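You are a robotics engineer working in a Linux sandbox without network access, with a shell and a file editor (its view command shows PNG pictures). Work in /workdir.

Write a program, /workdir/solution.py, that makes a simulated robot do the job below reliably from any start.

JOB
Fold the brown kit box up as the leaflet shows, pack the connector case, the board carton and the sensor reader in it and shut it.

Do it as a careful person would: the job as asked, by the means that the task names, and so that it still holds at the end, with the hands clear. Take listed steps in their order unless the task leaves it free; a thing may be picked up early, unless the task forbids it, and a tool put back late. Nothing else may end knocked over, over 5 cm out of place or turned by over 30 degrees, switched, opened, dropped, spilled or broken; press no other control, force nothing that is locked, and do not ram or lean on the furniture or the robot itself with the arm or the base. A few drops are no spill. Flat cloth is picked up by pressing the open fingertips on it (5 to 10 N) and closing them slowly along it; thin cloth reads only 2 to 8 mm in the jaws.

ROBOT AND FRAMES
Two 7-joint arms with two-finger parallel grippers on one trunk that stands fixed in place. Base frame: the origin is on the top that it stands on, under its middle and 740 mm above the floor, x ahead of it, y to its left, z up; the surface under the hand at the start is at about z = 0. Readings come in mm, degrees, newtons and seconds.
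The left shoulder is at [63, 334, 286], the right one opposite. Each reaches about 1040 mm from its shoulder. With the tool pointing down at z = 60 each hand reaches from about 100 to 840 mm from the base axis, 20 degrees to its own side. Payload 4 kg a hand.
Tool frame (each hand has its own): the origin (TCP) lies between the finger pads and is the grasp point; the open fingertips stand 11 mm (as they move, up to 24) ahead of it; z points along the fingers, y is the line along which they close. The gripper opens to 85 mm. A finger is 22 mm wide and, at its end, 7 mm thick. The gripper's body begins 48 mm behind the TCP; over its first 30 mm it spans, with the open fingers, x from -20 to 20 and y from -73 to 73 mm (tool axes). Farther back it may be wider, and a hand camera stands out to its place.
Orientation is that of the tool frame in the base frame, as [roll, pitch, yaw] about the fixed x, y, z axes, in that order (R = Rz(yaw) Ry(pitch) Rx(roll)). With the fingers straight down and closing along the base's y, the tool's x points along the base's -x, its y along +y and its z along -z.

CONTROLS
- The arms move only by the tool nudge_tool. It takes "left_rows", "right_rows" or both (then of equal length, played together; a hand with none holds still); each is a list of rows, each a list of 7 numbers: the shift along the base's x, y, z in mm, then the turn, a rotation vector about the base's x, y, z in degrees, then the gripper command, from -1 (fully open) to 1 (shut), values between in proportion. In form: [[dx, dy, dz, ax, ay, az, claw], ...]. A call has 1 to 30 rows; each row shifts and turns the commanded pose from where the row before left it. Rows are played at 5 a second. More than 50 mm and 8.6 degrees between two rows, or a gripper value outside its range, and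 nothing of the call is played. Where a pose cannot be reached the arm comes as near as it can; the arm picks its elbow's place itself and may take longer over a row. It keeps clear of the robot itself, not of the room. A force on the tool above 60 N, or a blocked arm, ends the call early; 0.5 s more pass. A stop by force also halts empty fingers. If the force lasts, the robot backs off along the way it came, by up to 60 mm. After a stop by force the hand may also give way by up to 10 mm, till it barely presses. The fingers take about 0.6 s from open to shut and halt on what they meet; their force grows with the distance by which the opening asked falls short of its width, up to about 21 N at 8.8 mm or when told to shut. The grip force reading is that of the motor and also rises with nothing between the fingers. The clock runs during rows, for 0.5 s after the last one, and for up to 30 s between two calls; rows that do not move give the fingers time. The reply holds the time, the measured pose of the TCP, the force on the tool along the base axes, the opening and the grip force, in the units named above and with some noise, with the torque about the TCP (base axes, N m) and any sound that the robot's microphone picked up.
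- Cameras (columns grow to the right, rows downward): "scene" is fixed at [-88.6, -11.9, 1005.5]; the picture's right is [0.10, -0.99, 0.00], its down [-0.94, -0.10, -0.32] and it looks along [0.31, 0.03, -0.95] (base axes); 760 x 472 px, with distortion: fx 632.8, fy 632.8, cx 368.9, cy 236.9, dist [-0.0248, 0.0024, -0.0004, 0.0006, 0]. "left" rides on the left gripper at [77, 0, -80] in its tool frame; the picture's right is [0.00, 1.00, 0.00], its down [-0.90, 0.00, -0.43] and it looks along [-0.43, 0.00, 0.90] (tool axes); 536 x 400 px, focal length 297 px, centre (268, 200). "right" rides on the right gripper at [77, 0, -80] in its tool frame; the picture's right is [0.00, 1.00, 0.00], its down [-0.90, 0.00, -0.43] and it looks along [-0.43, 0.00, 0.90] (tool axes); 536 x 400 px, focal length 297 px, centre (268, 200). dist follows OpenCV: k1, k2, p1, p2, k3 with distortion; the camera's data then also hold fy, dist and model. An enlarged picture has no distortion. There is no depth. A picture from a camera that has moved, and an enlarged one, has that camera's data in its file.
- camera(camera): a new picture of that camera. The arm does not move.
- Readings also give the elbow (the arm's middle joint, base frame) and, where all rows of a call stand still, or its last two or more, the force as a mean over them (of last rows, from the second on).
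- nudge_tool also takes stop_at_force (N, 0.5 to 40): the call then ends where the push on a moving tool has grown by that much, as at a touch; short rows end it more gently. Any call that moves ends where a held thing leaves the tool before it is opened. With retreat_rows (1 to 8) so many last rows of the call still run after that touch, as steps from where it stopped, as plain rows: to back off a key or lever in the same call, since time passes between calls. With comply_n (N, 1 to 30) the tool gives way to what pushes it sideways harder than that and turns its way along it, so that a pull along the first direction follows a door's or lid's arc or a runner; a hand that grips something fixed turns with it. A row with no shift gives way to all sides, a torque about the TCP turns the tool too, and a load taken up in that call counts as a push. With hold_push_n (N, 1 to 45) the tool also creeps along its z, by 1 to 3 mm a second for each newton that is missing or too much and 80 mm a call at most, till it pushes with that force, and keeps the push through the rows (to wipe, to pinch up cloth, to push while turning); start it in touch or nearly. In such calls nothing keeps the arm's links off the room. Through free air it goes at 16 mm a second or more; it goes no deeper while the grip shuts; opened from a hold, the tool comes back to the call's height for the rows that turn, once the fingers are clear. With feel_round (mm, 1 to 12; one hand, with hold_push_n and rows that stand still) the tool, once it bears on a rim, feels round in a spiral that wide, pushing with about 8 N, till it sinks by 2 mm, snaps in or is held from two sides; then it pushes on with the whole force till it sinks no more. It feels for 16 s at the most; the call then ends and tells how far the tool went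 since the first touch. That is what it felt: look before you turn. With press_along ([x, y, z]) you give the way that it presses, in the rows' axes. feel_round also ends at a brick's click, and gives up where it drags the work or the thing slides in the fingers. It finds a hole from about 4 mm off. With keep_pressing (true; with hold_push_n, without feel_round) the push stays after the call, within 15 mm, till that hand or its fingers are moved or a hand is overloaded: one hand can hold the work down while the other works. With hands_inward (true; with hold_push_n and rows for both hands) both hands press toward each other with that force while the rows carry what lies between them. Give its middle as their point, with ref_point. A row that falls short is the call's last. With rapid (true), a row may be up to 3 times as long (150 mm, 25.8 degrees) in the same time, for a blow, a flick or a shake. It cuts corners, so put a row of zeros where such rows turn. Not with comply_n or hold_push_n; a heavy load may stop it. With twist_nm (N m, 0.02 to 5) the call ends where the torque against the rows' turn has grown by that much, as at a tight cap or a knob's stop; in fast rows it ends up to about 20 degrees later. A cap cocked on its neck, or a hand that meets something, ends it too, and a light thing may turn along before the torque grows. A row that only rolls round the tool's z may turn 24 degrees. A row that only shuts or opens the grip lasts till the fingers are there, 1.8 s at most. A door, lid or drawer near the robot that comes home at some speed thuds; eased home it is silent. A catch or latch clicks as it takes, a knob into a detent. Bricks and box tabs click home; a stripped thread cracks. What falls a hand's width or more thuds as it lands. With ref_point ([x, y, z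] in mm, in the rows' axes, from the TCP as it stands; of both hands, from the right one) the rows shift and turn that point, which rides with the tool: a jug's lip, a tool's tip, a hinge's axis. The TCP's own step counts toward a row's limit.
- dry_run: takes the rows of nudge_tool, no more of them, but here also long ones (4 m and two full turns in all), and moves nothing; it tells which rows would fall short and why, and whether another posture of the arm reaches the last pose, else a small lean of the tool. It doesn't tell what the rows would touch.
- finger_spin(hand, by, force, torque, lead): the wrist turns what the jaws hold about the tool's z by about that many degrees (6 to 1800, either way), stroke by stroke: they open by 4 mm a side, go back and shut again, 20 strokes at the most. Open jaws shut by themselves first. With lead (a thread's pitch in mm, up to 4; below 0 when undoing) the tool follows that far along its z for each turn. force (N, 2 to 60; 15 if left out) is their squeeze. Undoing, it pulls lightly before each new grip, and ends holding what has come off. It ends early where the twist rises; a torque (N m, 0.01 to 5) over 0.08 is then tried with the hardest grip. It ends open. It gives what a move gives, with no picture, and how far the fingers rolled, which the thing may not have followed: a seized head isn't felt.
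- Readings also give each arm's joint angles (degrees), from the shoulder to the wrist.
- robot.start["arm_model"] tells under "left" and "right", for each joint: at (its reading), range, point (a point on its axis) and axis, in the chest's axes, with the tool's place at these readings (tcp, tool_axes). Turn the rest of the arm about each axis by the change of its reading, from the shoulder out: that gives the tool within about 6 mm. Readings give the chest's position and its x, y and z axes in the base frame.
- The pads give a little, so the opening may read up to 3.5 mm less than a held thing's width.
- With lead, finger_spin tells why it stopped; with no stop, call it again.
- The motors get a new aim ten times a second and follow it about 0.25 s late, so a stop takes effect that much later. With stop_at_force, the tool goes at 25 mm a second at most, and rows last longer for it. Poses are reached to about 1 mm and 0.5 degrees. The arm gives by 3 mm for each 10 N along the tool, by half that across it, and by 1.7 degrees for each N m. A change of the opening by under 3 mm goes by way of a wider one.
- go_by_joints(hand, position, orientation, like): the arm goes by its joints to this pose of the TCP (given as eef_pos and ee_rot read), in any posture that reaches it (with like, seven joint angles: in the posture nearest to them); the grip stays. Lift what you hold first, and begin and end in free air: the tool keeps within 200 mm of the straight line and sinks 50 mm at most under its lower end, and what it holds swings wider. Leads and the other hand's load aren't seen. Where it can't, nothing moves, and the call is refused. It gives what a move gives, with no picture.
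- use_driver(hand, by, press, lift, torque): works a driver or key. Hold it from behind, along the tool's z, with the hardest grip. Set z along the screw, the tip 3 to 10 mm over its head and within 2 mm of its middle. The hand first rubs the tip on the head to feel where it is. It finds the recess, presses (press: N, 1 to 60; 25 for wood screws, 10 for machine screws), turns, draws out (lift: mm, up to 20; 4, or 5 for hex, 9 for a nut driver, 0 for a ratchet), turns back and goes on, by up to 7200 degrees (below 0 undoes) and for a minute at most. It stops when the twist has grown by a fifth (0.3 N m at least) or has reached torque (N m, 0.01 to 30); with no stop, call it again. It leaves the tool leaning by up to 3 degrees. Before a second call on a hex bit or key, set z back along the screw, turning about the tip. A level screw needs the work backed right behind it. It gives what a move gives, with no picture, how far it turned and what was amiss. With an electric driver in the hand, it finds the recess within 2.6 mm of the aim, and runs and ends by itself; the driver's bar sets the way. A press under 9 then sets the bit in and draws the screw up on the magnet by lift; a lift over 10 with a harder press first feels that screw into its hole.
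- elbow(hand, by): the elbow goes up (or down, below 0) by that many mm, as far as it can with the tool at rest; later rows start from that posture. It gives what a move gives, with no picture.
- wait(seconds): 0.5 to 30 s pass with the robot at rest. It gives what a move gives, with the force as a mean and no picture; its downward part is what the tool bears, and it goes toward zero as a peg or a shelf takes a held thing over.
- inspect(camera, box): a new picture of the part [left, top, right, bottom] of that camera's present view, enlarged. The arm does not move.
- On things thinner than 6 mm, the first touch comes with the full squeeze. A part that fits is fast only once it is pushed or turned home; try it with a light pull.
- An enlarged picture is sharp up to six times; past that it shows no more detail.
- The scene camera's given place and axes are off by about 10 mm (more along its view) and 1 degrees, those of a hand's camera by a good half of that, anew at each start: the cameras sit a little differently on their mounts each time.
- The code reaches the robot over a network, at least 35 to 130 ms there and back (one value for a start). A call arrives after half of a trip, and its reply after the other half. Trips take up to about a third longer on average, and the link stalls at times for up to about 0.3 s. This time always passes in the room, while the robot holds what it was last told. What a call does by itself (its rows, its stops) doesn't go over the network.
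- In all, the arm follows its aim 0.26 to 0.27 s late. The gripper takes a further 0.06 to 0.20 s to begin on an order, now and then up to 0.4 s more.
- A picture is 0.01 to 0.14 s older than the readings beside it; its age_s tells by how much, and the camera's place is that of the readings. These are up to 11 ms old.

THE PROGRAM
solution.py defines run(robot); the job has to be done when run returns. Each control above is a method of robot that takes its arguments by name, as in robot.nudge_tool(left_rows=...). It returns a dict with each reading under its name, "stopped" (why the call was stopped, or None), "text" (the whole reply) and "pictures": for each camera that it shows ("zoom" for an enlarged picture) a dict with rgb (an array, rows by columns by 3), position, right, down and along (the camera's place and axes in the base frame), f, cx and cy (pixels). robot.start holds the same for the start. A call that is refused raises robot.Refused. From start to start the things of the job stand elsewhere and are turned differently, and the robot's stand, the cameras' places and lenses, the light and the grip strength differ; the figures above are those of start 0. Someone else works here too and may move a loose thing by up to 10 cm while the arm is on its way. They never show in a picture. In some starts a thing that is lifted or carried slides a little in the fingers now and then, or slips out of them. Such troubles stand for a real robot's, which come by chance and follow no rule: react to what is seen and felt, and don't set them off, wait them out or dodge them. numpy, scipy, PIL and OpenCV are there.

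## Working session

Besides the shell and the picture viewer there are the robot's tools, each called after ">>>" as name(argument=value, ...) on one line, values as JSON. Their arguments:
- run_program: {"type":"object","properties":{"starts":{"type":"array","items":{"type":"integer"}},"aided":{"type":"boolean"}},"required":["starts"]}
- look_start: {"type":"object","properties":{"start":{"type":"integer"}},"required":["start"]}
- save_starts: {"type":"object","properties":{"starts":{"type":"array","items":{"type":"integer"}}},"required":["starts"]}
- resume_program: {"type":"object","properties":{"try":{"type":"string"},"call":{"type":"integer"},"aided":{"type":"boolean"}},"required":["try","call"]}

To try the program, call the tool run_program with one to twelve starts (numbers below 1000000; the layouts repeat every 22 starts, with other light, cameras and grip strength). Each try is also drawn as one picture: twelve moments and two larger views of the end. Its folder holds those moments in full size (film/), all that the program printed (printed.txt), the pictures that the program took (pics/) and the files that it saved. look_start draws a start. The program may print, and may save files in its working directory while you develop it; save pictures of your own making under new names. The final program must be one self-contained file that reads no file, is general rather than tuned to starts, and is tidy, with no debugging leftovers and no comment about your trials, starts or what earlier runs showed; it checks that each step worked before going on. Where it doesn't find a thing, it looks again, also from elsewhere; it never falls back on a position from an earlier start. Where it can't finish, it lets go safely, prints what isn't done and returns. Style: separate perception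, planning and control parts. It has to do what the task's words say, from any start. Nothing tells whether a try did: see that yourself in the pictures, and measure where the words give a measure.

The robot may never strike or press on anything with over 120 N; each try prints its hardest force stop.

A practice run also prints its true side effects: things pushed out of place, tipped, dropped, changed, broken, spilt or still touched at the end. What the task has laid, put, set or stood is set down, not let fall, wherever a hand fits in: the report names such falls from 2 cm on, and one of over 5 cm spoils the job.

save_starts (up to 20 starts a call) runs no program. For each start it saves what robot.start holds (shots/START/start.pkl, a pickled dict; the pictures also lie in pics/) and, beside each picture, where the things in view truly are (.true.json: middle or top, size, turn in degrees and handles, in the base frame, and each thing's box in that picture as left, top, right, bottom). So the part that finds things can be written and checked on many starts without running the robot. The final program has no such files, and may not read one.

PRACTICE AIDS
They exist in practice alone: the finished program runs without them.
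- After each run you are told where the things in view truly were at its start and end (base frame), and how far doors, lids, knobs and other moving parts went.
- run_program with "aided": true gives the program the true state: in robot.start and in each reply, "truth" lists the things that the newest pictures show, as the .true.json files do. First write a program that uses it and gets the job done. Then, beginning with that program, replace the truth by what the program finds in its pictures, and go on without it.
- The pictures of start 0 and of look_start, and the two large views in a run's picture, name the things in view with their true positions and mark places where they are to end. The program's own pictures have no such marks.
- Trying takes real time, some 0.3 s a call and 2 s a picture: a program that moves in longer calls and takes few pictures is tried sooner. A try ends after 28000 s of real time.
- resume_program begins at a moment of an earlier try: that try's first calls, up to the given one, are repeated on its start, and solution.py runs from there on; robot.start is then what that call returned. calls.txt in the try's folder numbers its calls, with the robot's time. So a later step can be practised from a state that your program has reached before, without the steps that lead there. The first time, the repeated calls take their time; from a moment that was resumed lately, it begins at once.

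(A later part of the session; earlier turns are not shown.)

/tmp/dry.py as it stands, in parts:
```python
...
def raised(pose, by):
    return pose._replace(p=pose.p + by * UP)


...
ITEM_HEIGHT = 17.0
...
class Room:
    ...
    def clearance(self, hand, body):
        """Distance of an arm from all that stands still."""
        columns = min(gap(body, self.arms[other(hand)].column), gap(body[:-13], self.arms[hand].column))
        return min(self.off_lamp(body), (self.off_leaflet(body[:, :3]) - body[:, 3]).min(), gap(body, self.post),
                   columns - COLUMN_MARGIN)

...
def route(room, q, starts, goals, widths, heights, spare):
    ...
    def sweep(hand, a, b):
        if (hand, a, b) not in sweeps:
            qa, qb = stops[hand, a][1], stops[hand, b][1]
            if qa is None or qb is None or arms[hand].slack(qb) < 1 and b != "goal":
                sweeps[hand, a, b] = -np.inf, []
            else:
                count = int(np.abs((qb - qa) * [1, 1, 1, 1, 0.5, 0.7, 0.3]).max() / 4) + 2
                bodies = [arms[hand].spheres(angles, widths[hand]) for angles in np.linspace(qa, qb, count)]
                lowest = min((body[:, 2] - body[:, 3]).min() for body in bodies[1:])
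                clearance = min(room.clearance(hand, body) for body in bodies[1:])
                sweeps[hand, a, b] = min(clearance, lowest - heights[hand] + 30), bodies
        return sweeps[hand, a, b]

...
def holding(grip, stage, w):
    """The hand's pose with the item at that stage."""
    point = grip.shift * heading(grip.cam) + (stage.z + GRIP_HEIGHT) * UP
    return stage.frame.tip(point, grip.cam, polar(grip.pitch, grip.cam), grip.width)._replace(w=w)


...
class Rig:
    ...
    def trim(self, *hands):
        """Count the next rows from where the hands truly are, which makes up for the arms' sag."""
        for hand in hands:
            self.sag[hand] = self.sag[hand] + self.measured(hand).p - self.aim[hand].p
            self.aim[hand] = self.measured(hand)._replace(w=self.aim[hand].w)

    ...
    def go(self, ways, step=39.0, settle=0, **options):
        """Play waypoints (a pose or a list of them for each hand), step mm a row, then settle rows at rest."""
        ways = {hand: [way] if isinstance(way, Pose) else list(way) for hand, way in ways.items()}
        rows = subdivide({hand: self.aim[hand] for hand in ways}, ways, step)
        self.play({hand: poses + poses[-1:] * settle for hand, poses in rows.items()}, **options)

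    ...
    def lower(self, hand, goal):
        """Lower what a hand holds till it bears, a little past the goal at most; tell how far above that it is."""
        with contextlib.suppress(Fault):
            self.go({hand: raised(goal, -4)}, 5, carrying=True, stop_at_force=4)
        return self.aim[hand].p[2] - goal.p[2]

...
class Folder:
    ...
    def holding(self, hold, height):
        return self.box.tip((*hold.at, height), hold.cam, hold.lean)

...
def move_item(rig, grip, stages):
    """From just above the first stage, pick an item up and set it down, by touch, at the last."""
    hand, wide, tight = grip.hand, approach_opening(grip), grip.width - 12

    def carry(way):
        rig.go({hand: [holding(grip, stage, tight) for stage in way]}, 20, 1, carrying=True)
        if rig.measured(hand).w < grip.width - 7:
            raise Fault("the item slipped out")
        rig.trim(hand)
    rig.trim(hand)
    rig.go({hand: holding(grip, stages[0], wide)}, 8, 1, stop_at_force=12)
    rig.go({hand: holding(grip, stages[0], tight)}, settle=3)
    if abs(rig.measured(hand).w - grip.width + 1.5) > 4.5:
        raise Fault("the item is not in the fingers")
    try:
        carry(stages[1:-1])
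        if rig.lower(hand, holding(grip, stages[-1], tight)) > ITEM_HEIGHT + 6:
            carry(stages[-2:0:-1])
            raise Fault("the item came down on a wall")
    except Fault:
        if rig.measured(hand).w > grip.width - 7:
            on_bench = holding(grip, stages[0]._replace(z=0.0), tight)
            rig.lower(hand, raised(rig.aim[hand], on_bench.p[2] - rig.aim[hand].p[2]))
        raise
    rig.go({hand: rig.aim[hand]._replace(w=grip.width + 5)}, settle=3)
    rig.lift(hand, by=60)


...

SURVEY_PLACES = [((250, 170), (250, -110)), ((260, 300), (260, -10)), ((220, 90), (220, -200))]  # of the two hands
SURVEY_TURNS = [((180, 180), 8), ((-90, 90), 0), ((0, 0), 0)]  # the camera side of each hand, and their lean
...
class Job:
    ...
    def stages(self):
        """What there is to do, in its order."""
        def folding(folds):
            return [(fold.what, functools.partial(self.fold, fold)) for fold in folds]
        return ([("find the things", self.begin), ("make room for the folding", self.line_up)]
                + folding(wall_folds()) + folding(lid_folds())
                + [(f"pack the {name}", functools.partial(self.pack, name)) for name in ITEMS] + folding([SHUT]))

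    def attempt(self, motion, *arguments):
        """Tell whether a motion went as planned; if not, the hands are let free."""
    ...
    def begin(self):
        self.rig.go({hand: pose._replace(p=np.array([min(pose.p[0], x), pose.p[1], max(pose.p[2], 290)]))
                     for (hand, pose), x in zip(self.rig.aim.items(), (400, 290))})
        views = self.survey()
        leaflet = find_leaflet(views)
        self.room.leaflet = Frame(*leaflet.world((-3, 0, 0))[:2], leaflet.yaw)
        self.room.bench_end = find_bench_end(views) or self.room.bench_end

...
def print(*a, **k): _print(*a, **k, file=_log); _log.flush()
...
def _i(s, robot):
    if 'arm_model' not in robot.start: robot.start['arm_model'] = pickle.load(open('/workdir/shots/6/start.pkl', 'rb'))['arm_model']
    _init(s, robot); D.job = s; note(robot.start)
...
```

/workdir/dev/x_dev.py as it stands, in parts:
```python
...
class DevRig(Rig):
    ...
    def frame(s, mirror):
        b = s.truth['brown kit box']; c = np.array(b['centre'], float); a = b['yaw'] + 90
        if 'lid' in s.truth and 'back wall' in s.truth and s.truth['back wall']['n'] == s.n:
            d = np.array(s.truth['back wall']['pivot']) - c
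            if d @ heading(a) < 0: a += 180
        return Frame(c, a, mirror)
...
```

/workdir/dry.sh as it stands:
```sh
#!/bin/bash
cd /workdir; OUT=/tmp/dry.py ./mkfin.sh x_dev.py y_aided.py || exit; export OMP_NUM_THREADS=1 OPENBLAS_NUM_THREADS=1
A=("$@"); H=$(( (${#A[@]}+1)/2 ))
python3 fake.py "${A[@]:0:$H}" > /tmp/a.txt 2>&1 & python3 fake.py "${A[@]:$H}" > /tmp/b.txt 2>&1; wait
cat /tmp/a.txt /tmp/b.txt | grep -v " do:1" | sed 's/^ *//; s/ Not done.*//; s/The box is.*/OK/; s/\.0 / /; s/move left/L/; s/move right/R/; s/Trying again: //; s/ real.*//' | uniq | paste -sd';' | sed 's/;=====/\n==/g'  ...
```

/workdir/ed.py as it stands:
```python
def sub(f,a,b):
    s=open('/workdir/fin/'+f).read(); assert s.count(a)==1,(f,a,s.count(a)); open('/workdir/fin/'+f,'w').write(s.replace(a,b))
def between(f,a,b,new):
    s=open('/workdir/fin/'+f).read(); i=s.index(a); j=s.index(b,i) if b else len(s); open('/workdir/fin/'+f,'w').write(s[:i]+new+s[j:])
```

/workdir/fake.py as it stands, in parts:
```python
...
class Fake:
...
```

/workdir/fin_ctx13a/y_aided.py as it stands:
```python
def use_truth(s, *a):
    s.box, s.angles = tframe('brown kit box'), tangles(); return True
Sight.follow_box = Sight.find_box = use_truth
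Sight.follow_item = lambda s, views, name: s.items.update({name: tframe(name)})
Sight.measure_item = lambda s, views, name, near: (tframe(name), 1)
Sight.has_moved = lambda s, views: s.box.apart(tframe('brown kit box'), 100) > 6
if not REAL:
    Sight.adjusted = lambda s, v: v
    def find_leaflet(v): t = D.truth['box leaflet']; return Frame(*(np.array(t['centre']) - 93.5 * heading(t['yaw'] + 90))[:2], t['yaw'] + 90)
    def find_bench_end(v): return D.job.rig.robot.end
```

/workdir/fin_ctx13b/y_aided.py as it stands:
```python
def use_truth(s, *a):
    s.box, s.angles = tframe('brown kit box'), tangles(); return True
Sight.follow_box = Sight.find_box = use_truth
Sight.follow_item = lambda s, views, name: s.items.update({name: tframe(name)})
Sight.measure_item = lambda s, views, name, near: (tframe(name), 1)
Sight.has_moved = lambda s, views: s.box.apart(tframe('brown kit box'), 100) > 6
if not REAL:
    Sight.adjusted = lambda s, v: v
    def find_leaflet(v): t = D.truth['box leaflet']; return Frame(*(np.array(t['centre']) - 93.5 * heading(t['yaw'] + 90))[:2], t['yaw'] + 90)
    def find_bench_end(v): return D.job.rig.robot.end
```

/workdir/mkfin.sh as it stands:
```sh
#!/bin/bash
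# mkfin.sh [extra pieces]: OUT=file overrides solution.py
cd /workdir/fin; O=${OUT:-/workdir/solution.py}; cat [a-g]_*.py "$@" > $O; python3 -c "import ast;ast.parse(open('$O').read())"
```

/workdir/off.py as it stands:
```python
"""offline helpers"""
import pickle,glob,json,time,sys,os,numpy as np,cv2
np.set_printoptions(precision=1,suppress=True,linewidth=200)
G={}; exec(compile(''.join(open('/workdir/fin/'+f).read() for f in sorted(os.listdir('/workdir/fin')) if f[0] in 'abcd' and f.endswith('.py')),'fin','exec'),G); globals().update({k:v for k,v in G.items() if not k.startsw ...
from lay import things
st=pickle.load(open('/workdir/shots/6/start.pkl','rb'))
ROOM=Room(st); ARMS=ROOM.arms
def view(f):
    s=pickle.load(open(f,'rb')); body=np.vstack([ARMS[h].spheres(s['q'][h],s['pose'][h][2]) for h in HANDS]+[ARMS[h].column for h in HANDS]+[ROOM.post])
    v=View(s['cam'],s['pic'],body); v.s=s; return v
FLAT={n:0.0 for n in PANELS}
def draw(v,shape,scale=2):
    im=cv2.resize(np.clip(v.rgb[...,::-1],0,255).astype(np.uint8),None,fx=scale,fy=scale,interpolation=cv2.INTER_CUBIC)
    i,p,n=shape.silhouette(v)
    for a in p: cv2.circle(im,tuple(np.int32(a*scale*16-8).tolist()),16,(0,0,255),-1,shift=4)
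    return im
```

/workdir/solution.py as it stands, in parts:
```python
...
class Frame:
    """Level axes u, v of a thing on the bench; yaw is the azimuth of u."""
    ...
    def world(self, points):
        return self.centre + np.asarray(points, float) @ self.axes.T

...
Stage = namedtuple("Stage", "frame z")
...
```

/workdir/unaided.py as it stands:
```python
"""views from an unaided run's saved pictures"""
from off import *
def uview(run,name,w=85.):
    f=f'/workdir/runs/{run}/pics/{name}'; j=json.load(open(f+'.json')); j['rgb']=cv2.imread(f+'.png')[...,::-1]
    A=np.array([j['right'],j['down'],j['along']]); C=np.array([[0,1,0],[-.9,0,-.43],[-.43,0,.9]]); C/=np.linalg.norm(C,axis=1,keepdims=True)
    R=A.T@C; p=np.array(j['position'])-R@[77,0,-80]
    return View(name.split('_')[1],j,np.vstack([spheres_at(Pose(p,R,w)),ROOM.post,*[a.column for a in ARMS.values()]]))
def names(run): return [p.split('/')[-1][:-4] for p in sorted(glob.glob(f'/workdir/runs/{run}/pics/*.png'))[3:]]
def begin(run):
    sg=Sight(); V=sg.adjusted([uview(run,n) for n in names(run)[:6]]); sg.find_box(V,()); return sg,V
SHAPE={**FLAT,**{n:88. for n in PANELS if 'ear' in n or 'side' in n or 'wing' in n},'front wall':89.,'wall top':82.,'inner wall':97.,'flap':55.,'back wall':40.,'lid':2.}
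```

```bash
cd /workdir
cat > /tmp/e.py <<'E'
import sys; sys.path.insert(0,'/workdir')
from ed import *
sub('g_job.py','''        self.rig.go({hand: pose._replace(p=np.array([min(pose.p[0], x), pose.p[1], max(pose.p[2], 290)]))
                     for (hand, pose), x in zip(self.rig.aim.items(), (400, 290))})
''','''        self.attempt(self.rig.go, {hand: pose._replace(p=np.clip(pose.p, *OPEN_AIR[hand]))
                                   for hand, pose in self.rig.aim.items()})
''')
sub('g_job.py','''SURVEY_PLACES = [''','''OPEN_AIR = {LEFT: ((240, 170, 290), (400, 700, 400)), RIGHT: ((240, -120, 290), (290, 60, 400))}  # from, to
SURVEY_PLACES = [''')
sub('c_arm.py','''                clearance = min(room.clearance(hand, body) for body in bodies[1:])
                sweeps[hand, a, b] = min(clearance, lowest - heights[hand] + 30), bodies
''','''                margins = [room.clearance(hand, body) for body in bodies]
                while a == "start" and len(margins) > 2 and margins[0] < margins[1] < margins[2]:
                    del margins[0]  # drawing away from something does no harm, however near it is
                sweeps[hand, a, b] = min(*margins[1:], lowest - heights[hand] + 30), bodies
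''')
sub('f_skills.py','''        rig.trim(hand)
    rig.trim(hand)
''','''        rig.trim(hand)

    def set_down():
        """Lower the item, a little to either side if it bears on a neighbour's edge; tell how high it stays."""
        goal = holding(grip, stages[-1], tight)
        high = rig.lower(hand, goal)
        for aside in (-4, 4):
            if abs(high - ITEM_HEIGHT - 2) < 4:
                beside = goal._replace(p=goal.p + aside * stages[-1].frame.axes[:, 0])
                rig.go({hand: [raised(rig.aim[hand], 5), raised(beside, high + 5)]}, 5, 1, carrying=True)
                high = rig.lower(hand, beside)
        return high
    rig.trim(hand)
''')
sub('f_skills.py','''        if rig.lower(hand, holding(grip, stages[-1], tight)) > ITEM_HEIGHT + 6:''','''        if set_down() > ITEM_HEIGHT + 6:''')
E
python3 /tmp/e.py && cat > t_begin.py <<'E'
import sys,os,re
src=open('fake.py').read().split("for n in sys.argv[1:]:")[0]; exec(src)
for n in sys.argv[1:]:
    G={}; exec(compile(open('/tmp/dry.py').read(),'dry.py','exec'),G); os.environ['END']=str(510 if int(n)%22 in(1,4,7,16,18) else 410)
    print('==',n,end=' '); f=Fake(int(n)); job=G['Job'](f); job.begin(); print('t%d'%f.t, f.q['right'])
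E
OUT=/tmp/dry.py ./mkfin.sh x_dev.py y_aided.py; export OMP_NUM_THREADS=1; python3 t_begin.py 137 $(seq 1000 1019) > /tmp/a.txt 2>&1 & python3 t_begin.py $(seq 0 21) > /tmp/b.txt 2>&1; wait; cat /tmp/a.txt /tmp/b.txt
```

```text
== 137   ! go attempt:1775 -11.5 r-lamp | 26 lj7
t32 [ 49.2  -0.7   0.3 110.6   0.   70.1 -48.9]
== 1000   ! go attempt:1775 -32.5 r-lamp | 6 lj7
t47 [ 49.2  -0.7   0.3 110.6   0.   70.1 -48.9]
== 1001 t44 [ 49.2  -0.7   0.4 110.6   0.   70.1 -48.9]
== 1002 t44 [ 49.3  -0.7   0.3 110.6   0.   70.  -49. ]
== 1003   ! go attempt:1775 -41.5 r-lamp | 26 lj7
t33 [ 49.2  -0.6   0.2 110.5   0.   70.1 -48.9]
== 1004 t43 [ 49.2  -0.7   0.3 110.6   0.   70.1 -48.9]
== 1005   ! go attempt:1775 -41.5 r-lamp | 30 lj7
t33 [ 49.2  -0.7   0.2 110.6   0.   70.1 -49. ]
== 1006 t44 [ 49.2  -0.7   0.4 110.6   0.   70.1 -48.9]
== 1007   ! go attempt:1775 -32.5 r-lamp | 36 lj6
t45 [ 49.2  -0.7   0.3 110.6   0.   70.  -48.9]
== 1008 t43 [ 49.3  -0.7   0.4 110.6   0.   70.1 -48.9]
== 1009   ! go attempt:1775 -43.5 r-lamp | 16 lj7
t33 [ 49.2  -0.7   0.2 110.6  -0.   70.1 -48.9]
== 1010   ! go attempt:1775 -31.5 r-lamp | 26 lj6
t35 [ 49.2  -0.7   0.3 110.6  -0.   70.1 -48.9]
== 1011 t44 [ 49.3  -0.7   0.4 110.6   0.   70.1 -48.9]
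== 1012 t34 [ 49.3  -0.7   0.3 110.6   0.   70.1 -48.9]
== 1013 t43 [ 49.3  -0.7   0.3 110.6   0.   70.  -48.9]
== 1014 t33 [ 49.3  -0.7   0.3 110.6   0.   70.1 -48.9]
== 1015   ! go attempt:1775 -36.5 r-lamp | 13 lj7
t35 [ 49.2  -0.7   0.3 110.6   0.   70.1 -48.9]
== 1016 t45 [ 49.3  -0.7   0.4 110.6   0.   70.1 -48.9]
== 1017 t30 [ 49.2  -0.7   0.3 110.6   0.   70.1 -48.9]
== 1018 t45 [ 49.3  -0.7   0.3 110.6   0.   70.1 -49. ]
== 1019 t45 [ 49.3  -0.7   0.3 110.6  -0.   70.1 -49. ]
== 0 t44 [ 49.2  -0.7   0.3 110.6  -0.   70.1 -48.9]
== 1 t44 [ 49.3  -0.7   0.3 110.6   0.   70.1 -49. ]
== 2   ! go attempt:1775 -45.5 r-lamp | 30 lj7
t34 [ 49.2  -0.7   0.2 110.6   0.   70.1 -48.9]
== 3 t34 [ 49.2  -0.7   0.3 110.6   0.   70.1 -48.9]
== 4 t44 [ 49.2  -0.7   0.4 110.6   0.   70.1 -48.9]
== 5   ! go attempt:1775 -5.5 r-lamp | 26 lj7
t31 [ 49.3  -0.7   0.3 110.6   0.   70.1 -49. ]
== 6   ! go attempt:1775 -10.5 r-lamp | 18 lj7
t45 [ 49.3  -0.7   0.3 110.6   0.   70.1 -49. ]
== 7 t45 [ 49.3  -0.6   0.4 110.6   0.   70.1 -48.9]
== 8   ! go attempt:1775 -31.5 r-lamp | 35 rj7
t44 [ 49.2  -0.7   0.3 110.6  -0.   70.1 -48.9]
== 9 t44 [ 49.3  -0.7   0.3 110.6   0.   70.1 -49. ]
== 10 t45 [ 49.2  -0.7   0.3 110.6   0.   70.1 -48.9]
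== 11 t44 [ 49.3  -0.7   0.3 110.6   0.   70.1 -48.9]
== 12 t44 [ 49.3  -0.7   0.3 110.6  -0.   70.1 -48.9]
== 13 t33 [ 49.2  -0.7   0.2 110.6  -0.   70.1 -48.9]
== 14 t35 [ 49.3  -0.7   0.3 110.6   0.   70.1 -49. ]
== 15 t32 [ 49.2  -0.7   0.2 110.6  -0.   70.1 -48.9]
== 16 t44 [ 49.3  -0.7   0.4 110.6   0.   70.1 -48.9]
== 17   ! go attempt:1775 -10.5 r-lamp | 27 lj6
t35 [ 49.2  -0.7   0.3 110.5   0.   70.1 -48.9]
== 18 t44 [ 49.3  -0.7   0.3 110.6   0.   70.1 -48.9]
== 19   ! go attempt:1775 -33.5 r-lamp | 34 lj7
t35 [ 49.2  -0.7   0.3 110.6   0.   70.1 -49. ]
== 20   ! go attempt:1775 -16.5 r-lamp | 28 lj7
t35 [ 49.2  -0.7   0.3 110.6  -0.   70.1 -48.9]
== 21 t45 [ 49.2  -0.7   0.3 110.6  -0.   70.1 -48.9]
```

```bash
cd /workdir && cat t_reach.py t_draw.py; ls -la /tmp/reach.pkl
```

```text
import os; os.environ['OMP_NUM_THREADS']='1'; os.environ['OPENBLAS_NUM_THREADS']='1'
from unaided import *
from multiprocessing import Pool
def scene(n):
    room=Room(st); T=things(n); t=T['box leaflet']
    room.leaflet=Frame(*(np.array(t['centre'])-93.5*heading(t['yaw']+90))[:2],t['yaw']+90); room.bench_end=510. if n in(1,4,7,16,18) else 410.
    return room,T
def sample(k):
    r=np.random.default_rng(k)
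    while True:
        n=int(r.integers(22)); name=list(ITEMS)[r.integers(3)]; room,T=scene(n)
        if name not in T: continue
        c=np.array(T[name]['centre'][:2]); yaw=T[name]['yaw']
        if k%4==0: p=PARKING[2 if c[1]<0 else r.integers(2)]; c,yaw=p.centre[:2],90
        f=Frame(*(c+polar(r.uniform(45,100),r.uniform(0,360))),yaw); P=item_points(name,f,0)
        b=Frame(*T['brown kit box']['centre'][:2],T['brown kit box']['yaw'])
        if P[:,0].min()<-45 or P[:,1].max()>room.bench_end or room.off_leaflet(P).min()<3 or np.linalg.norm(f.centre)<50: continue
        if min(off_blank([PACKING_PLACE]+([b] if k%4 else []),p) for p in P[::3])<3: continue
        return n,name,f,room
def test(k):
    n,name,f,room=sample(k); t0=time.time(); ob=box_spheres(PACKING_PLACE,SHAPE); room.box=ob[:,:3]
    places=[Stage(p,0.) for p in free_parking(room,name,FOLDING_PLACE,(),ob) if not alike(p,f,15,15)]
    s=Stage(f,0.); plan=plan_move(room,name,s,grip_options(room,name,s,places,HANDS,(90,-90,0,180),CENTRED,[]),PACKING_PLACE,ob)
    return k,n,name[:4],*np.round(f.centre[:2]).astype(int).tolist(),round(f.yaw),plan is not None,round(time.time()-t0)
if __name__=='__main__':
    R=Pool(2).map(test,range(int(sys.argv[1])),4); pickle.dump(R,open('/tmp/reach.pkl','wb'))
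    print(len(R),'fail',sum(not r[-2] for r in R)); print(*[r[:-2]+r[-1:] for r in R if not r[-2]],sep='\n')
from t_reach import *
def td(k):
    n,name,f,room=sample(k) if k>=0 else (9,'connector case',Frame(66,280,-25),scene(9)[0]); ob=box_spheres(PACKING_PLACE,SHAPE); room.box=ob[:,:3]; out=[k,n,name[:4],f.centre[:2].round()]
    for i in range(2):
        t0=time.time(); s=Stage(f,0.); d=plan_move(room,name,s,grip_options(room,name,s,[Stage(p,0.) for p in free_nearby(name,f,ob)],HANDS,(90,-90,0,180),ANYWHERE,[]),PACKING_PLACE,ob)
        if d is None: return out+['NONE',round(time.time()-t0)]
        f=d[1][-1].frame; out+=[d[0].hand[0],np.round(d[0][1:]),f.centre[:2].round(),'%ds'%(time.time()-t0)]
        places=[Stage(p,0.) for p in free_parking(room,name,FOLDING_PLACE,(),ob) if not alike(p,f,15,15)]; s=Stage(f,0.)
        if plan_move(room,name,s,grip_options(room,name,s,places,HANDS,(90,-90,0,180),CENTRED,[]),PACKING_PLACE,ob): return out+['OK']
    return out+['STUCK']
if __name__=='__main__':
    K=[-1]+[r[0] for r in pickle.load(open('/tmp/reach.pkl','rb')) if not r[-2]]
    for r in Pool(2).map(td,K,1): print(*r)
-rw-r--r-- 1 agent agent 10546 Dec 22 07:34 /tmp/reach.pkl
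```

```bash
cd /workdir && cat unaided.py | head -20; ./mkfin.sh; time timeout 560 python3 t_draw.py
```

```text
"""views from an unaided run's saved pictures"""
from off import *
def uview(run,name,w=85.):
    f=f'/workdir/runs/{run}/pics/{name}'; j=json.load(open(f+'.json')); j['rgb']=cv2.imread(f+'.png')[...,::-1]
    A=np.array([j['right'],j['down'],j['along']]); C=np.array([[0,1,0],[-.9,0,-.43],[-.43,0,.9]]); C/=np.linalg.norm(C,axis=1,keepdims=True)
    R=A.T@C; p=np.array(j['position'])-R@[77,0,-80]
    return View(name.split('_')[1],j,np.vstack([spheres_at(Pose(p,R,w)),ROOM.post,*[a.column for a in ARMS.values()]]))
def names(run): return [p.split('/')[-1][:-4] for p in sorted(glob.glob(f'/workdir/runs/{run}/pics/*.png'))[3:]]
def begin(run):
    sg=Sight(); V=sg.adjusted([uview(run,n) for n in names(run)[:6]]); sg.find_box(V,()); return sg,V
SHAPE={**FLAT,**{n:88. for n in PANELS if 'ear' in n or 'side' in n or 'wing' in n},'front wall':89.,'wall top':82.,'inner wall':97.,'flap':55.,'back wall':40.,'lid':2.}
-1 9 conn [ 66. 280.] NONE 23
10 17 sens [  79. -238.] l [180. -27.  -8.  66.   0.] [ 126. -173.] 12s OK
13 19 sens [ 279. -414.] r [180. -36.   0.  66.  15.] [ 351. -378.] 28s OK
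42 17 boar [ 38. 219.] r [90.  4.  0. 48. 15.] [ 87. 156.] 5s OK
51 6 conn [ 21. 262.] l [-90.  27.  33.  32.   0.] [ 97. 236.] 22s OK
70 14 boar [102. 301.] r [180.  27.  23.  62.  15.] [169. 257.] 16s OK
75 7 sens [ 243. -339.] r [ 90. -27.   0.  28.  15.] [ 317. -309.] 15s r [ 90. -14.   0.  28.  80.] [ 381. -261.] 10s OK
102 7 sens [ 318. -246.] r [180.  -4.   0.  66.  80.] [ 336. -168.] 9s OK
113 6 conn [ 36. 218.] r [-90.   4.   0.  32.  15.] [ 85. 155.] 5s OK
115 13 sens [ 124. -306.] r [90. 36. 20. 28. 15.] [ 190. -262.] 15s OK
117 2 sens [ 117. -297.] r [ 0. 36. 13. 66. 15.] [ 197. -301.] 15s OK
131 10 sens [ 152. -256.] r [ 0. 36.  0. 66. 15.] [ 217. -209.] 13s OK
215 19 sens [ 292. -331.] r [180.  -4.  -8.  66.  80.] [ 325. -257.] 14s OK
223 7 sens [ 211. -303.] r [ 90. -27.   0.  28.  15.] [ 288. -282.] 10s r [ 90. -14.   0.  28.  80.] [ 319. -208.] 10s OK
226 19 sens [ 325. -354.] r [90.  4. 20. 28. 15.] [ 351. -279.] 14s OK
229 9 conn [  4. 260.] l [-90.  27.  21.  32.   0.] [ 80. 237.] 21s OK
242 16 conn [111. 364.] l [90. 36. 33. 32.  0.] [191. 359.] 18s OK
301 7 sens [ 232. -336.] r [ 90. -27.   0.  28.  15.] [ 307. -309.] 13s OK
303 6 conn [ 73. 232.] r [-90.   9.   0.  32.  15.] [115. 164.] 7s OK
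315 7 sens [ 216. -339.] r [ 90. -27.   0.  28.  80.] [ 293. -316.] 12s OK
343 5 conn [ 57. 227.] r [  0. -27.   0.  70.  15.] [102. 160.] 15s OK
350 7 sens [ 174. -258.] r [-90.  27.   0.  28.  15.] [ 235. -206.] 9s r [90. -9.  0. 28. 15.] [ 309. -177.] 3s OK
360 19 sens [ 399. -302.] r [-90.  -9. -20.  28.  80.] [ 326. -270.] 28s OK
365 2 sens [ 100. -327.] r [-90.  45.  31.  28.  15.] [ 180. -333.] 16s OK
real	6m48.123s
user	12m50.676s
sys	0m2.386s
```

```bash
cd /workdir && cat exp/rest.py; cat fin/y_log.py; sed -n 395,478p runs/085_start141/calls.txt | awk '{printf "%s:%s ",$1,substr($4,1,3)}'
```

```text
_sb = search_box
def search_box(v, a): return _sb(v, a) if D.job.sight.box else [tframe('brown kit box')]
def run(robot):
    job = Job(robot)
    for c in ('scene', 'left', 'right'): job.rig.call('camera', camera=c)
    job.sight.angles = {n: float(round(a)) if TN[n] in D.truth else {'base': 0., 'wall top': 82., 'inner wall': 97., 'flap': 55., 'back wall': 40., 'lid': 2.}.get(n, 88.) for n, a in tangles().items()}; print(changes())
    job.room.box = Shape(tframe('brown kit box'), job.sight.angles).points
    stages = job.stages(); k = [w for w, _ in stages].index(FROM)
    job.stages = lambda: [stages[0]] + BEFORE(job) + stages[k:]
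    globals()['Job'] = lambda robot: job
    try: _run(robot)
    except Exception: print(traceback.format_exc()[-900:])
    print('END #%d t%.0f real %.0f' % (D.n, job.rig.reply['time'], time.time() - T0), *['%s=%d' % (AB[n], round(a)) for n, a in tangles().items()])
FROM, BEFORE = 'pack the connector case', lambda job: []
def ferr(f, n, per=360):
    if f is None: return 'None'
    if n not in D.truth: return '(%s y%d)' % (I(f.centre[:2]), f.yaw)
    t = tframe(n); return '%.1f/%.1f' % (np.linalg.norm((f.centre - t.centre)[:2]), wrap(f.yaw - t.yaw, per))
_fb, _fi, _mi, _fit, _fitem = Sight.follow_box, Sight.follow_item, Sight.measure_item, fit_box, fit_item
def fit_box(*a, **k): D.fit = _fit(*a, **k); return D.fit
def _1(s, views, outcomes, near):
    ok = _fb(s, views, outcomes, near); ta = tangles()
    print('  see', 'box' if ok else 'LOST', ferr(s.box, 'brown kit box'), 'n%d s%.2f' % D.fit[1:], *['%s %d/%d' % (AB[n], s.angles[n], ta[n]) for n in PANELS if any(n in x for x in outcomes)]); return ok
def _2(s, views, name):
    old = s.items[name]; D.lk = []; _fi(s, views, name)
    if s.items[name] is not old or old is None: print('  see', name[:4], ferr(s.items[name], name, 180), *D.lk)
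def _3(s, views, name, near):
    r = _mi(s, views, name, near)
    if sys._getframe(1).f_code.co_name == 'pick_and_place': print('  see low', name[:4], ferr(r[0], name, 180), '%.2f' % r[1])
    else: D.lk.append('%.2f' % r[1])
    return r
_hm = Sight.has_moved
def _4(s, views):
    r = _hm(s, views); print('  see moved' if r else '  see still', 'n%d s%.2f d%.1f' % (*D.fit[1:], D.fit.frame.apart(s.box, 100))); return r
Sight.follow_box, Sight.follow_item, Sight.measure_item, Sight.has_moved = _1, _2, _3, _4
395:nud 396:nud 397:cam 398:nud 399:go_ 400:go_ 401:nud 402:cam 403:cam 404:go_ 405:go_ 406:nud 407:nud 408:cam 409:nud 410:go_ 411:nud 412:nud 413:go_ 414:go_ 415:nud 416:cam 417:cam 418:go_ 419:go_ 420:nud 421:cam 422:cam 423:go_ 424:go_ 425:nud 426:cam 427:cam 428:nud 429:cam 430:cam 431:go_ 432:go_ 433:nud 434:nud 435:cam 436:nud 437:nud 438:nud 439:nud 440:nud 441:nud 442:cam 443:go_ 444:go_ 445:nud 446:cam 447:cam 448:go_ 449:go_ 450:nud 451:cam 452:cam 453:nud 454:nud 455:nud 456:nud 457:nud 458:nud 459:nud 460:nud 461:nud 462:nud 463:nud 464:nud 465:nud 466:nud 467:nud 468:nud 469:nud 470:nud 471:nud 472:nud 473:nud 474:go_ 475:go_ 476:nud 477:cam 478:cam 
```

```bash
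cd /workdir && W=260 ./dry.sh 0 1 3 4 5 7 9 13 16 18 19 137
```

```text
===== 0;L 90 9 0 32.0 0 z18 n4 272 316 > 322 278;R 180 9 0 66.0 15 z18 n4 236 -201 > 325 -245;L -90 14 0 48.0 0 z33 n4 183 201 > 322 355;L 90 0 0 32.0 0 z58 n7 322 278 > 198 -49;L -90 0 0 48.0 0 z58 n7 322 355 > 274 -49;R 0 0 0 66.0 15 z58 n4 325 -245 > 232 -4
== 1;L 90 0 0 48.0 0 z18 n4 300 427 > 322 355;L 180 27 0 70.0 0 z18 n5 178 377 > 322 278;R 0 20 0 66.0 15 z18 n4 112 -118 > 325 -245;L -90 0 0 32.0 0 z58 n7 322 278 > 198 -49;L 90 0 0 48.0 0 z58 n7 322 355 > 274 -49;R 0 9 0 66.0 15 z58 n4 325 -245 > 232 -46;OK
== 3;L -90 0 0 48.0 0 z18 n4 351 198 > 322 355;R -90 0 0 28.0 15 z18 n4 328 -178 > 325 -245;L 90 9 0 32.0 0 z18 n4 257 265 > 322 278;L 90 0 0 32.0 0 z58 n7 322 278 > 198 -49;L -90 0 0 48.0 0 z58 n7 322 355 > 274 -49;R 0 0 0 66.0 15 z58 n4 325 -245 > 232 -46;OK
== 4;L 90 9 0 48.0 0 z18 n4 291 377 > 322 355;L 180 27 0 70.0 0 z18 n4 184 381 > 322 278;R 180 -4 0 66.0 15 z18 n4 80 -81 > 156 -56;R 180 -9 0 66.0 15 z18 n4 156 -56 > 325 -245;L 90 0 0 32.0 0 z58 n7 322 278 > 198 -49;L 90 0 0 48.0 0 z58 n7 322 355 > 274 -49;R
== 5;! go attempt:1775 -5.5 r-lamp | 26 lj7;L 90 0 0 48.0 0 z18 n4 285 93 > 322 278;L 180 20 0 70.0 0 z33 n5 64 165 > 322 355;L -90 0 0 32.0 0 z58 n7 322 355 > 198 -49;L 90 0 0 48.0 0 z58 n7 322 278 > 274 -49;R 0 0 0 66.0 15 z58 n4 311 -263 > 232 -46;OK;END #4
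== 7;L -90 20 0 48.0 0 z18 n4 239 339 > 322 355;L 90 0 0 32.0 0 z18 n4 320 218 > 322 278;R 90 -14 0 28.0 15 z18 n4 242 -243 > 316 -212;R 0 9 0 66.0 15 z18 n4 316 -212 > 325 -245;L 90 0 0 32.0 0 z58 n7 322 278 > 198 -49;L -90 0 0 48.0 0 z58 n7 322 355 > 274 -49
== 9;L 90 4 0 48.0 0 z18 n4 283 220 > 322 278;L 0 36 0 70.0 0 z18 n4 65 210 > 322 355;R 0 14 0 66.0 15 z18 n4 23 -122 > 325 -245;L 90 0 0 32.0 0 z58 n7 322 355 > 198 -49;L 90 0 0 48.0 0 z58 n7 322 278 > 274 -49;R 0 0 0 66.0 15 z58 n4 325 -245 > 232 -46;OK;END 
== 13;L 90 0 0 48.0 0 z18 n4 308 235 > 322 278;R 90 27 0 28.0 80 z18 n4 199 -285 > 245 -245;L -90 0 0 32.0 0 z33 n4 306 97 > 322 355;R 90 9 0 28.0 15 z18 n4 245 -245 > 325 -245;L -90 0 0 32.0 0 z58 n7 322 355 > 198 -49;L 90 0 0 48.0 0 z58 n7 322 278 > 274 -49;
== 16;L -90 9 0 48.0 0 z18 n4 242 431 > 322 278;L 0 27 0 70.0 0 z18 n4 192 318 > 322 355;R 0 9 0 66.0 15 z33 n5 191 -109 > 325 -245;L 90 0 0 32.0 0 z58 n7 322 355 > 198 -49;L -90 0 0 48.0 0 z58 n7 322 278 > 274 -49;R 0 9 0 66.0 15 z58 n4 325 -245 > 232 -46;OK;
== 18;L -90 27 0 32.0 0 z18 n4 254 303 > 240 285;R 0 9 0 66.0 15 z18 n4 286 -95 > 325 -245;L -90 0 0 48.0 0 z18 n4 348 370 > 322 355;L -90 14 0 32.0 0 z88 n7 240 285 > 198 -49;L -90 0 0 48.0 0 z58 n7 322 355 > 274 -49;R 0 9 0 66.0 15 z58 n4 325 -245 > 232 -46;
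== 19;! go attempt:1775 -33.5 r-lamp | 34 lj7;R 0 20 0 66.0 80 z18 n4 245 -329 > 245 -245;L -90 36 0 32.0 0 z18 n4 161 313 > 322 278;L 90 14 0 48.0 0 z33 n4 168 188 > 322 355;L -90 0 0 32.0 0 z58 n7 322 278 > 198 -49;L 90 0 0 48.0 0 z58 n7 322 355 > 274 -49;R 
== 137;! go attempt:1775 -11.5 r-lamp | 26 lj7;L 90 0 0 48.0 0 z18 n4 285 93 > 322 278;L 180 20 0 70.0 0 z33 n5 64 165 > 322 355;L -90 0 0 32.0 0 z58 n7 322 355 > 198 -49;L 90 0 0 48.0 0 z58 n7 322 278 > 274 -49;R 0 0 0 66.0 15 z58 n4 311 -263 > 232 -46;OK;END
```

```bash
cd /workdir && grep -c "OK" /tmp/a.txt /tmp/b.txt; grep -h "Stopped\|Traceback\|The box is" /tmp/a.txt /tmp/b.txt | sort | uniq -c; cp exp/rest.py exp/aside.py && cat >> exp/aside.py <<'E'
FROM = 'pack the sensor reader'
_slot = slot
def slot(box, name, packed):
    st, cams = _slot(box, name, packed)
    return Stage(Frame(*st.frame.world((7, 0, 0))[:2], st.frame.yaw), st.z), cams
E
./mkfin.sh x_dev.py y_log.py ../exp/aside.py && grep -n "def set_down" -A 12 solution.py
```

```text
/tmp/a.txt:0
/tmp/b.txt:0
     12 The box is folded, packed and shut.
1685:    def set_down():
1686-        """Lower the item, a little to either side if it bears on a neighbour's edge; tell how high it stays."""
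1687-        goal = holding(grip, stages[-1], tight)
1688-        high = rig.lower(hand, goal)
1689-        for aside in (-4, 4):
1690-            if abs(high - ITEM_HEIGHT - 2) < 4:
1691-                beside = goal._replace(p=goal.p + aside * stages[-1].frame.axes[:, 0])
1692-                rig.go({hand: [raised(rig.aim[hand], 5), raised(beside, high + 5)]}, 5, 1, carrying=True)
1693-                high = rig.lower(hand, beside)
1694-        return high
1695-    rig.trim(hand)
1696-    rig.go({hand: holding(grip, stages[0], wide)}, 8, 1, stop_at_force=12)
1697-    rig.go({hand: holding(grip, stages[0], tight)}, settle=3)
```

>>> resume_program(try="085_start141", call=422, aided=true)

```text
start 141: the program ran to its end; ended at 1132 s after 69 calls; force stops 0; side effects: none; picture: runs/088_start141/film.png
truly, at the start (base frame, mm): brown kit box middle [147.0, 15.0, 2.0], turned -106.0 degrees; connector case middle [65.0, 210.0, 9.0], turned -24.0 degrees; brown kit box inside top [149.0, 14.0, 3.0], turned -106.0 degrees; board carton middle [283.0, 220.0, 9.0], turned 156.0 degrees; sensor reader middle [23.0, -122.0, 9.0], turned 32.0 degrees; box leaflet middle [498.0, 42.0, 133.0], turned -94.0 degrees; brown kit box lid flap middle [352.0, -46.0, 2.0], turned to 0.0 degrees (shut 90.0, open 0.0); brown kit box left lid wing middle [315.0, 55.0, 2.0], turned to 0.0 degrees (shut 90.0, open 0.0); brown kit box lid middle [289.0, -27.0, 2.0], turned to -0.0 degrees (shut 90.0, open 0.0); brown kit box left back ear middle [247.0, 85.0, 2.0], turned to 0.0 degrees (shut 90.0, open 0.0); brown kit box back wall middle [221.0, -7.0, 2.0], turned to -0.0 degrees (shut 90.0, open 0.0); brown kit box right lid wing middle [267.0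, -110.0, 2.0], turned to 0.0 degrees (shut 90.0, open 0.0); brown kit box right back ear middle [193.0, -98.0, 2.0], turned to 0.0 degrees (shut 90.0, open 0.0); brown kit box left side middle [175.0, 107.0, 2.0], turned to 0.0 degrees (shut 90.0, open 0.0); brown kit box right side middle [120.0, -77.0, 2.0], turned to 0.0 degrees (shut 90.0, open 0.0); hub hood middle [245.0, 725.0, 40.0], turned -90.0 degrees
truly, at the end (base frame, mm): brown kit box middle [240.0, -49.0, 2.0], turned -2.0 degrees; brown kit box inside top [240.0, -47.0, 3.0], turned -2.0 degrees; brown kit box wall top middle [238.0, -103.0, 41.0], turned to 82.5 degrees (shut 90.0, open 0.0); brown kit box lid flap middle [239.0, -94.0, 30.0], turned to 87.7 degrees (shut 90.0, open 0.0); brown kit box back wall middle [241.0, 9.0, 21.0], turned to 86.5 degrees (shut 90.0, open 0.0); brown kit box front wall middle [238.0, -106.0, 21.0], turned to 89.2 degrees (shut 90.0, open 0.0); brown kit box inner wall middle [239.0, -99.0, 22.0], turned to 96.4 degrees (shut 90.0, open 0.0); brown kit box lid middle [240.0, -42.0, 43.0], turned to 90.9 degrees (shut 90.0, open 0.0); brown kit box right front ear middle [291.0, -104.0, 21.0], turned to 89.5 degrees (shut 90.0, open 0.0); brown kit box right back ear middle [296.0, 3.0, 21.0], turned to 89.2 degrees (shut 90.0, open 0.0); brown kit box left lid wing middle [167.0, -43.0, 29.0], turned to 87.2 degrees (shut 90.0, open 0.0); brown kit box right lid wing middle [313.0, -47.0, 29.0], turned to 87.0 degrees (shut 90.0, open 0.0); brown kit box left side middle [163.0, -47.0, 21.0], turned to 88.5 degrees (shut 90.0, open 0.0); brown kit box right side middle [317.0, -51.0, 21.0], turned to 89.2 degrees (shut 90.0, open 0.0); box leaflet middle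 [498.0, 42.0, 133.0], turned -94.0 degrees
truly, parts that move: brown kit box lid flap turns from 90 (shut) to 0 (open) degrees: 0 at the start, -0.1 to 108.3 on the way, 87.7 at the end; brown kit box left lid wing turns from 90 (shut) to 0 (open) degrees: 0 at the start, 0 to 164.8 on the way, 87.2 at the end; brown kit box lid turns from 90 (shut) to 0 (open) degrees: -0 at the start, -0 to 90.9 on the way, 90.9 at the end; brown kit box left back ear turns from 90 (shut) to 0 (open) degrees: 0 at the start, -78.6 to 154.6 on the way, 89.1 at the end; brown kit box back wall turns from 90 (shut) to 0 (open) degrees: -0 at the start, -0.3 to 90.7 on the way, 86.5 at the end; brown kit box right lid wing turns from 90 (shut) to 0 (open) degrees: 0 at the start, 0 to 162 on the way, 87 at the end; brown kit box right back ear turns from 90 (shut) to 0 (open) degrees: 0 at the start, -78 to 157.7 on the way, 89.2 at the end; brown kit box left side turns from 90 (shut) to 0 (open) degrees: 0 at the start, 0 to 160.8 on the way, 88.5 at the end
```

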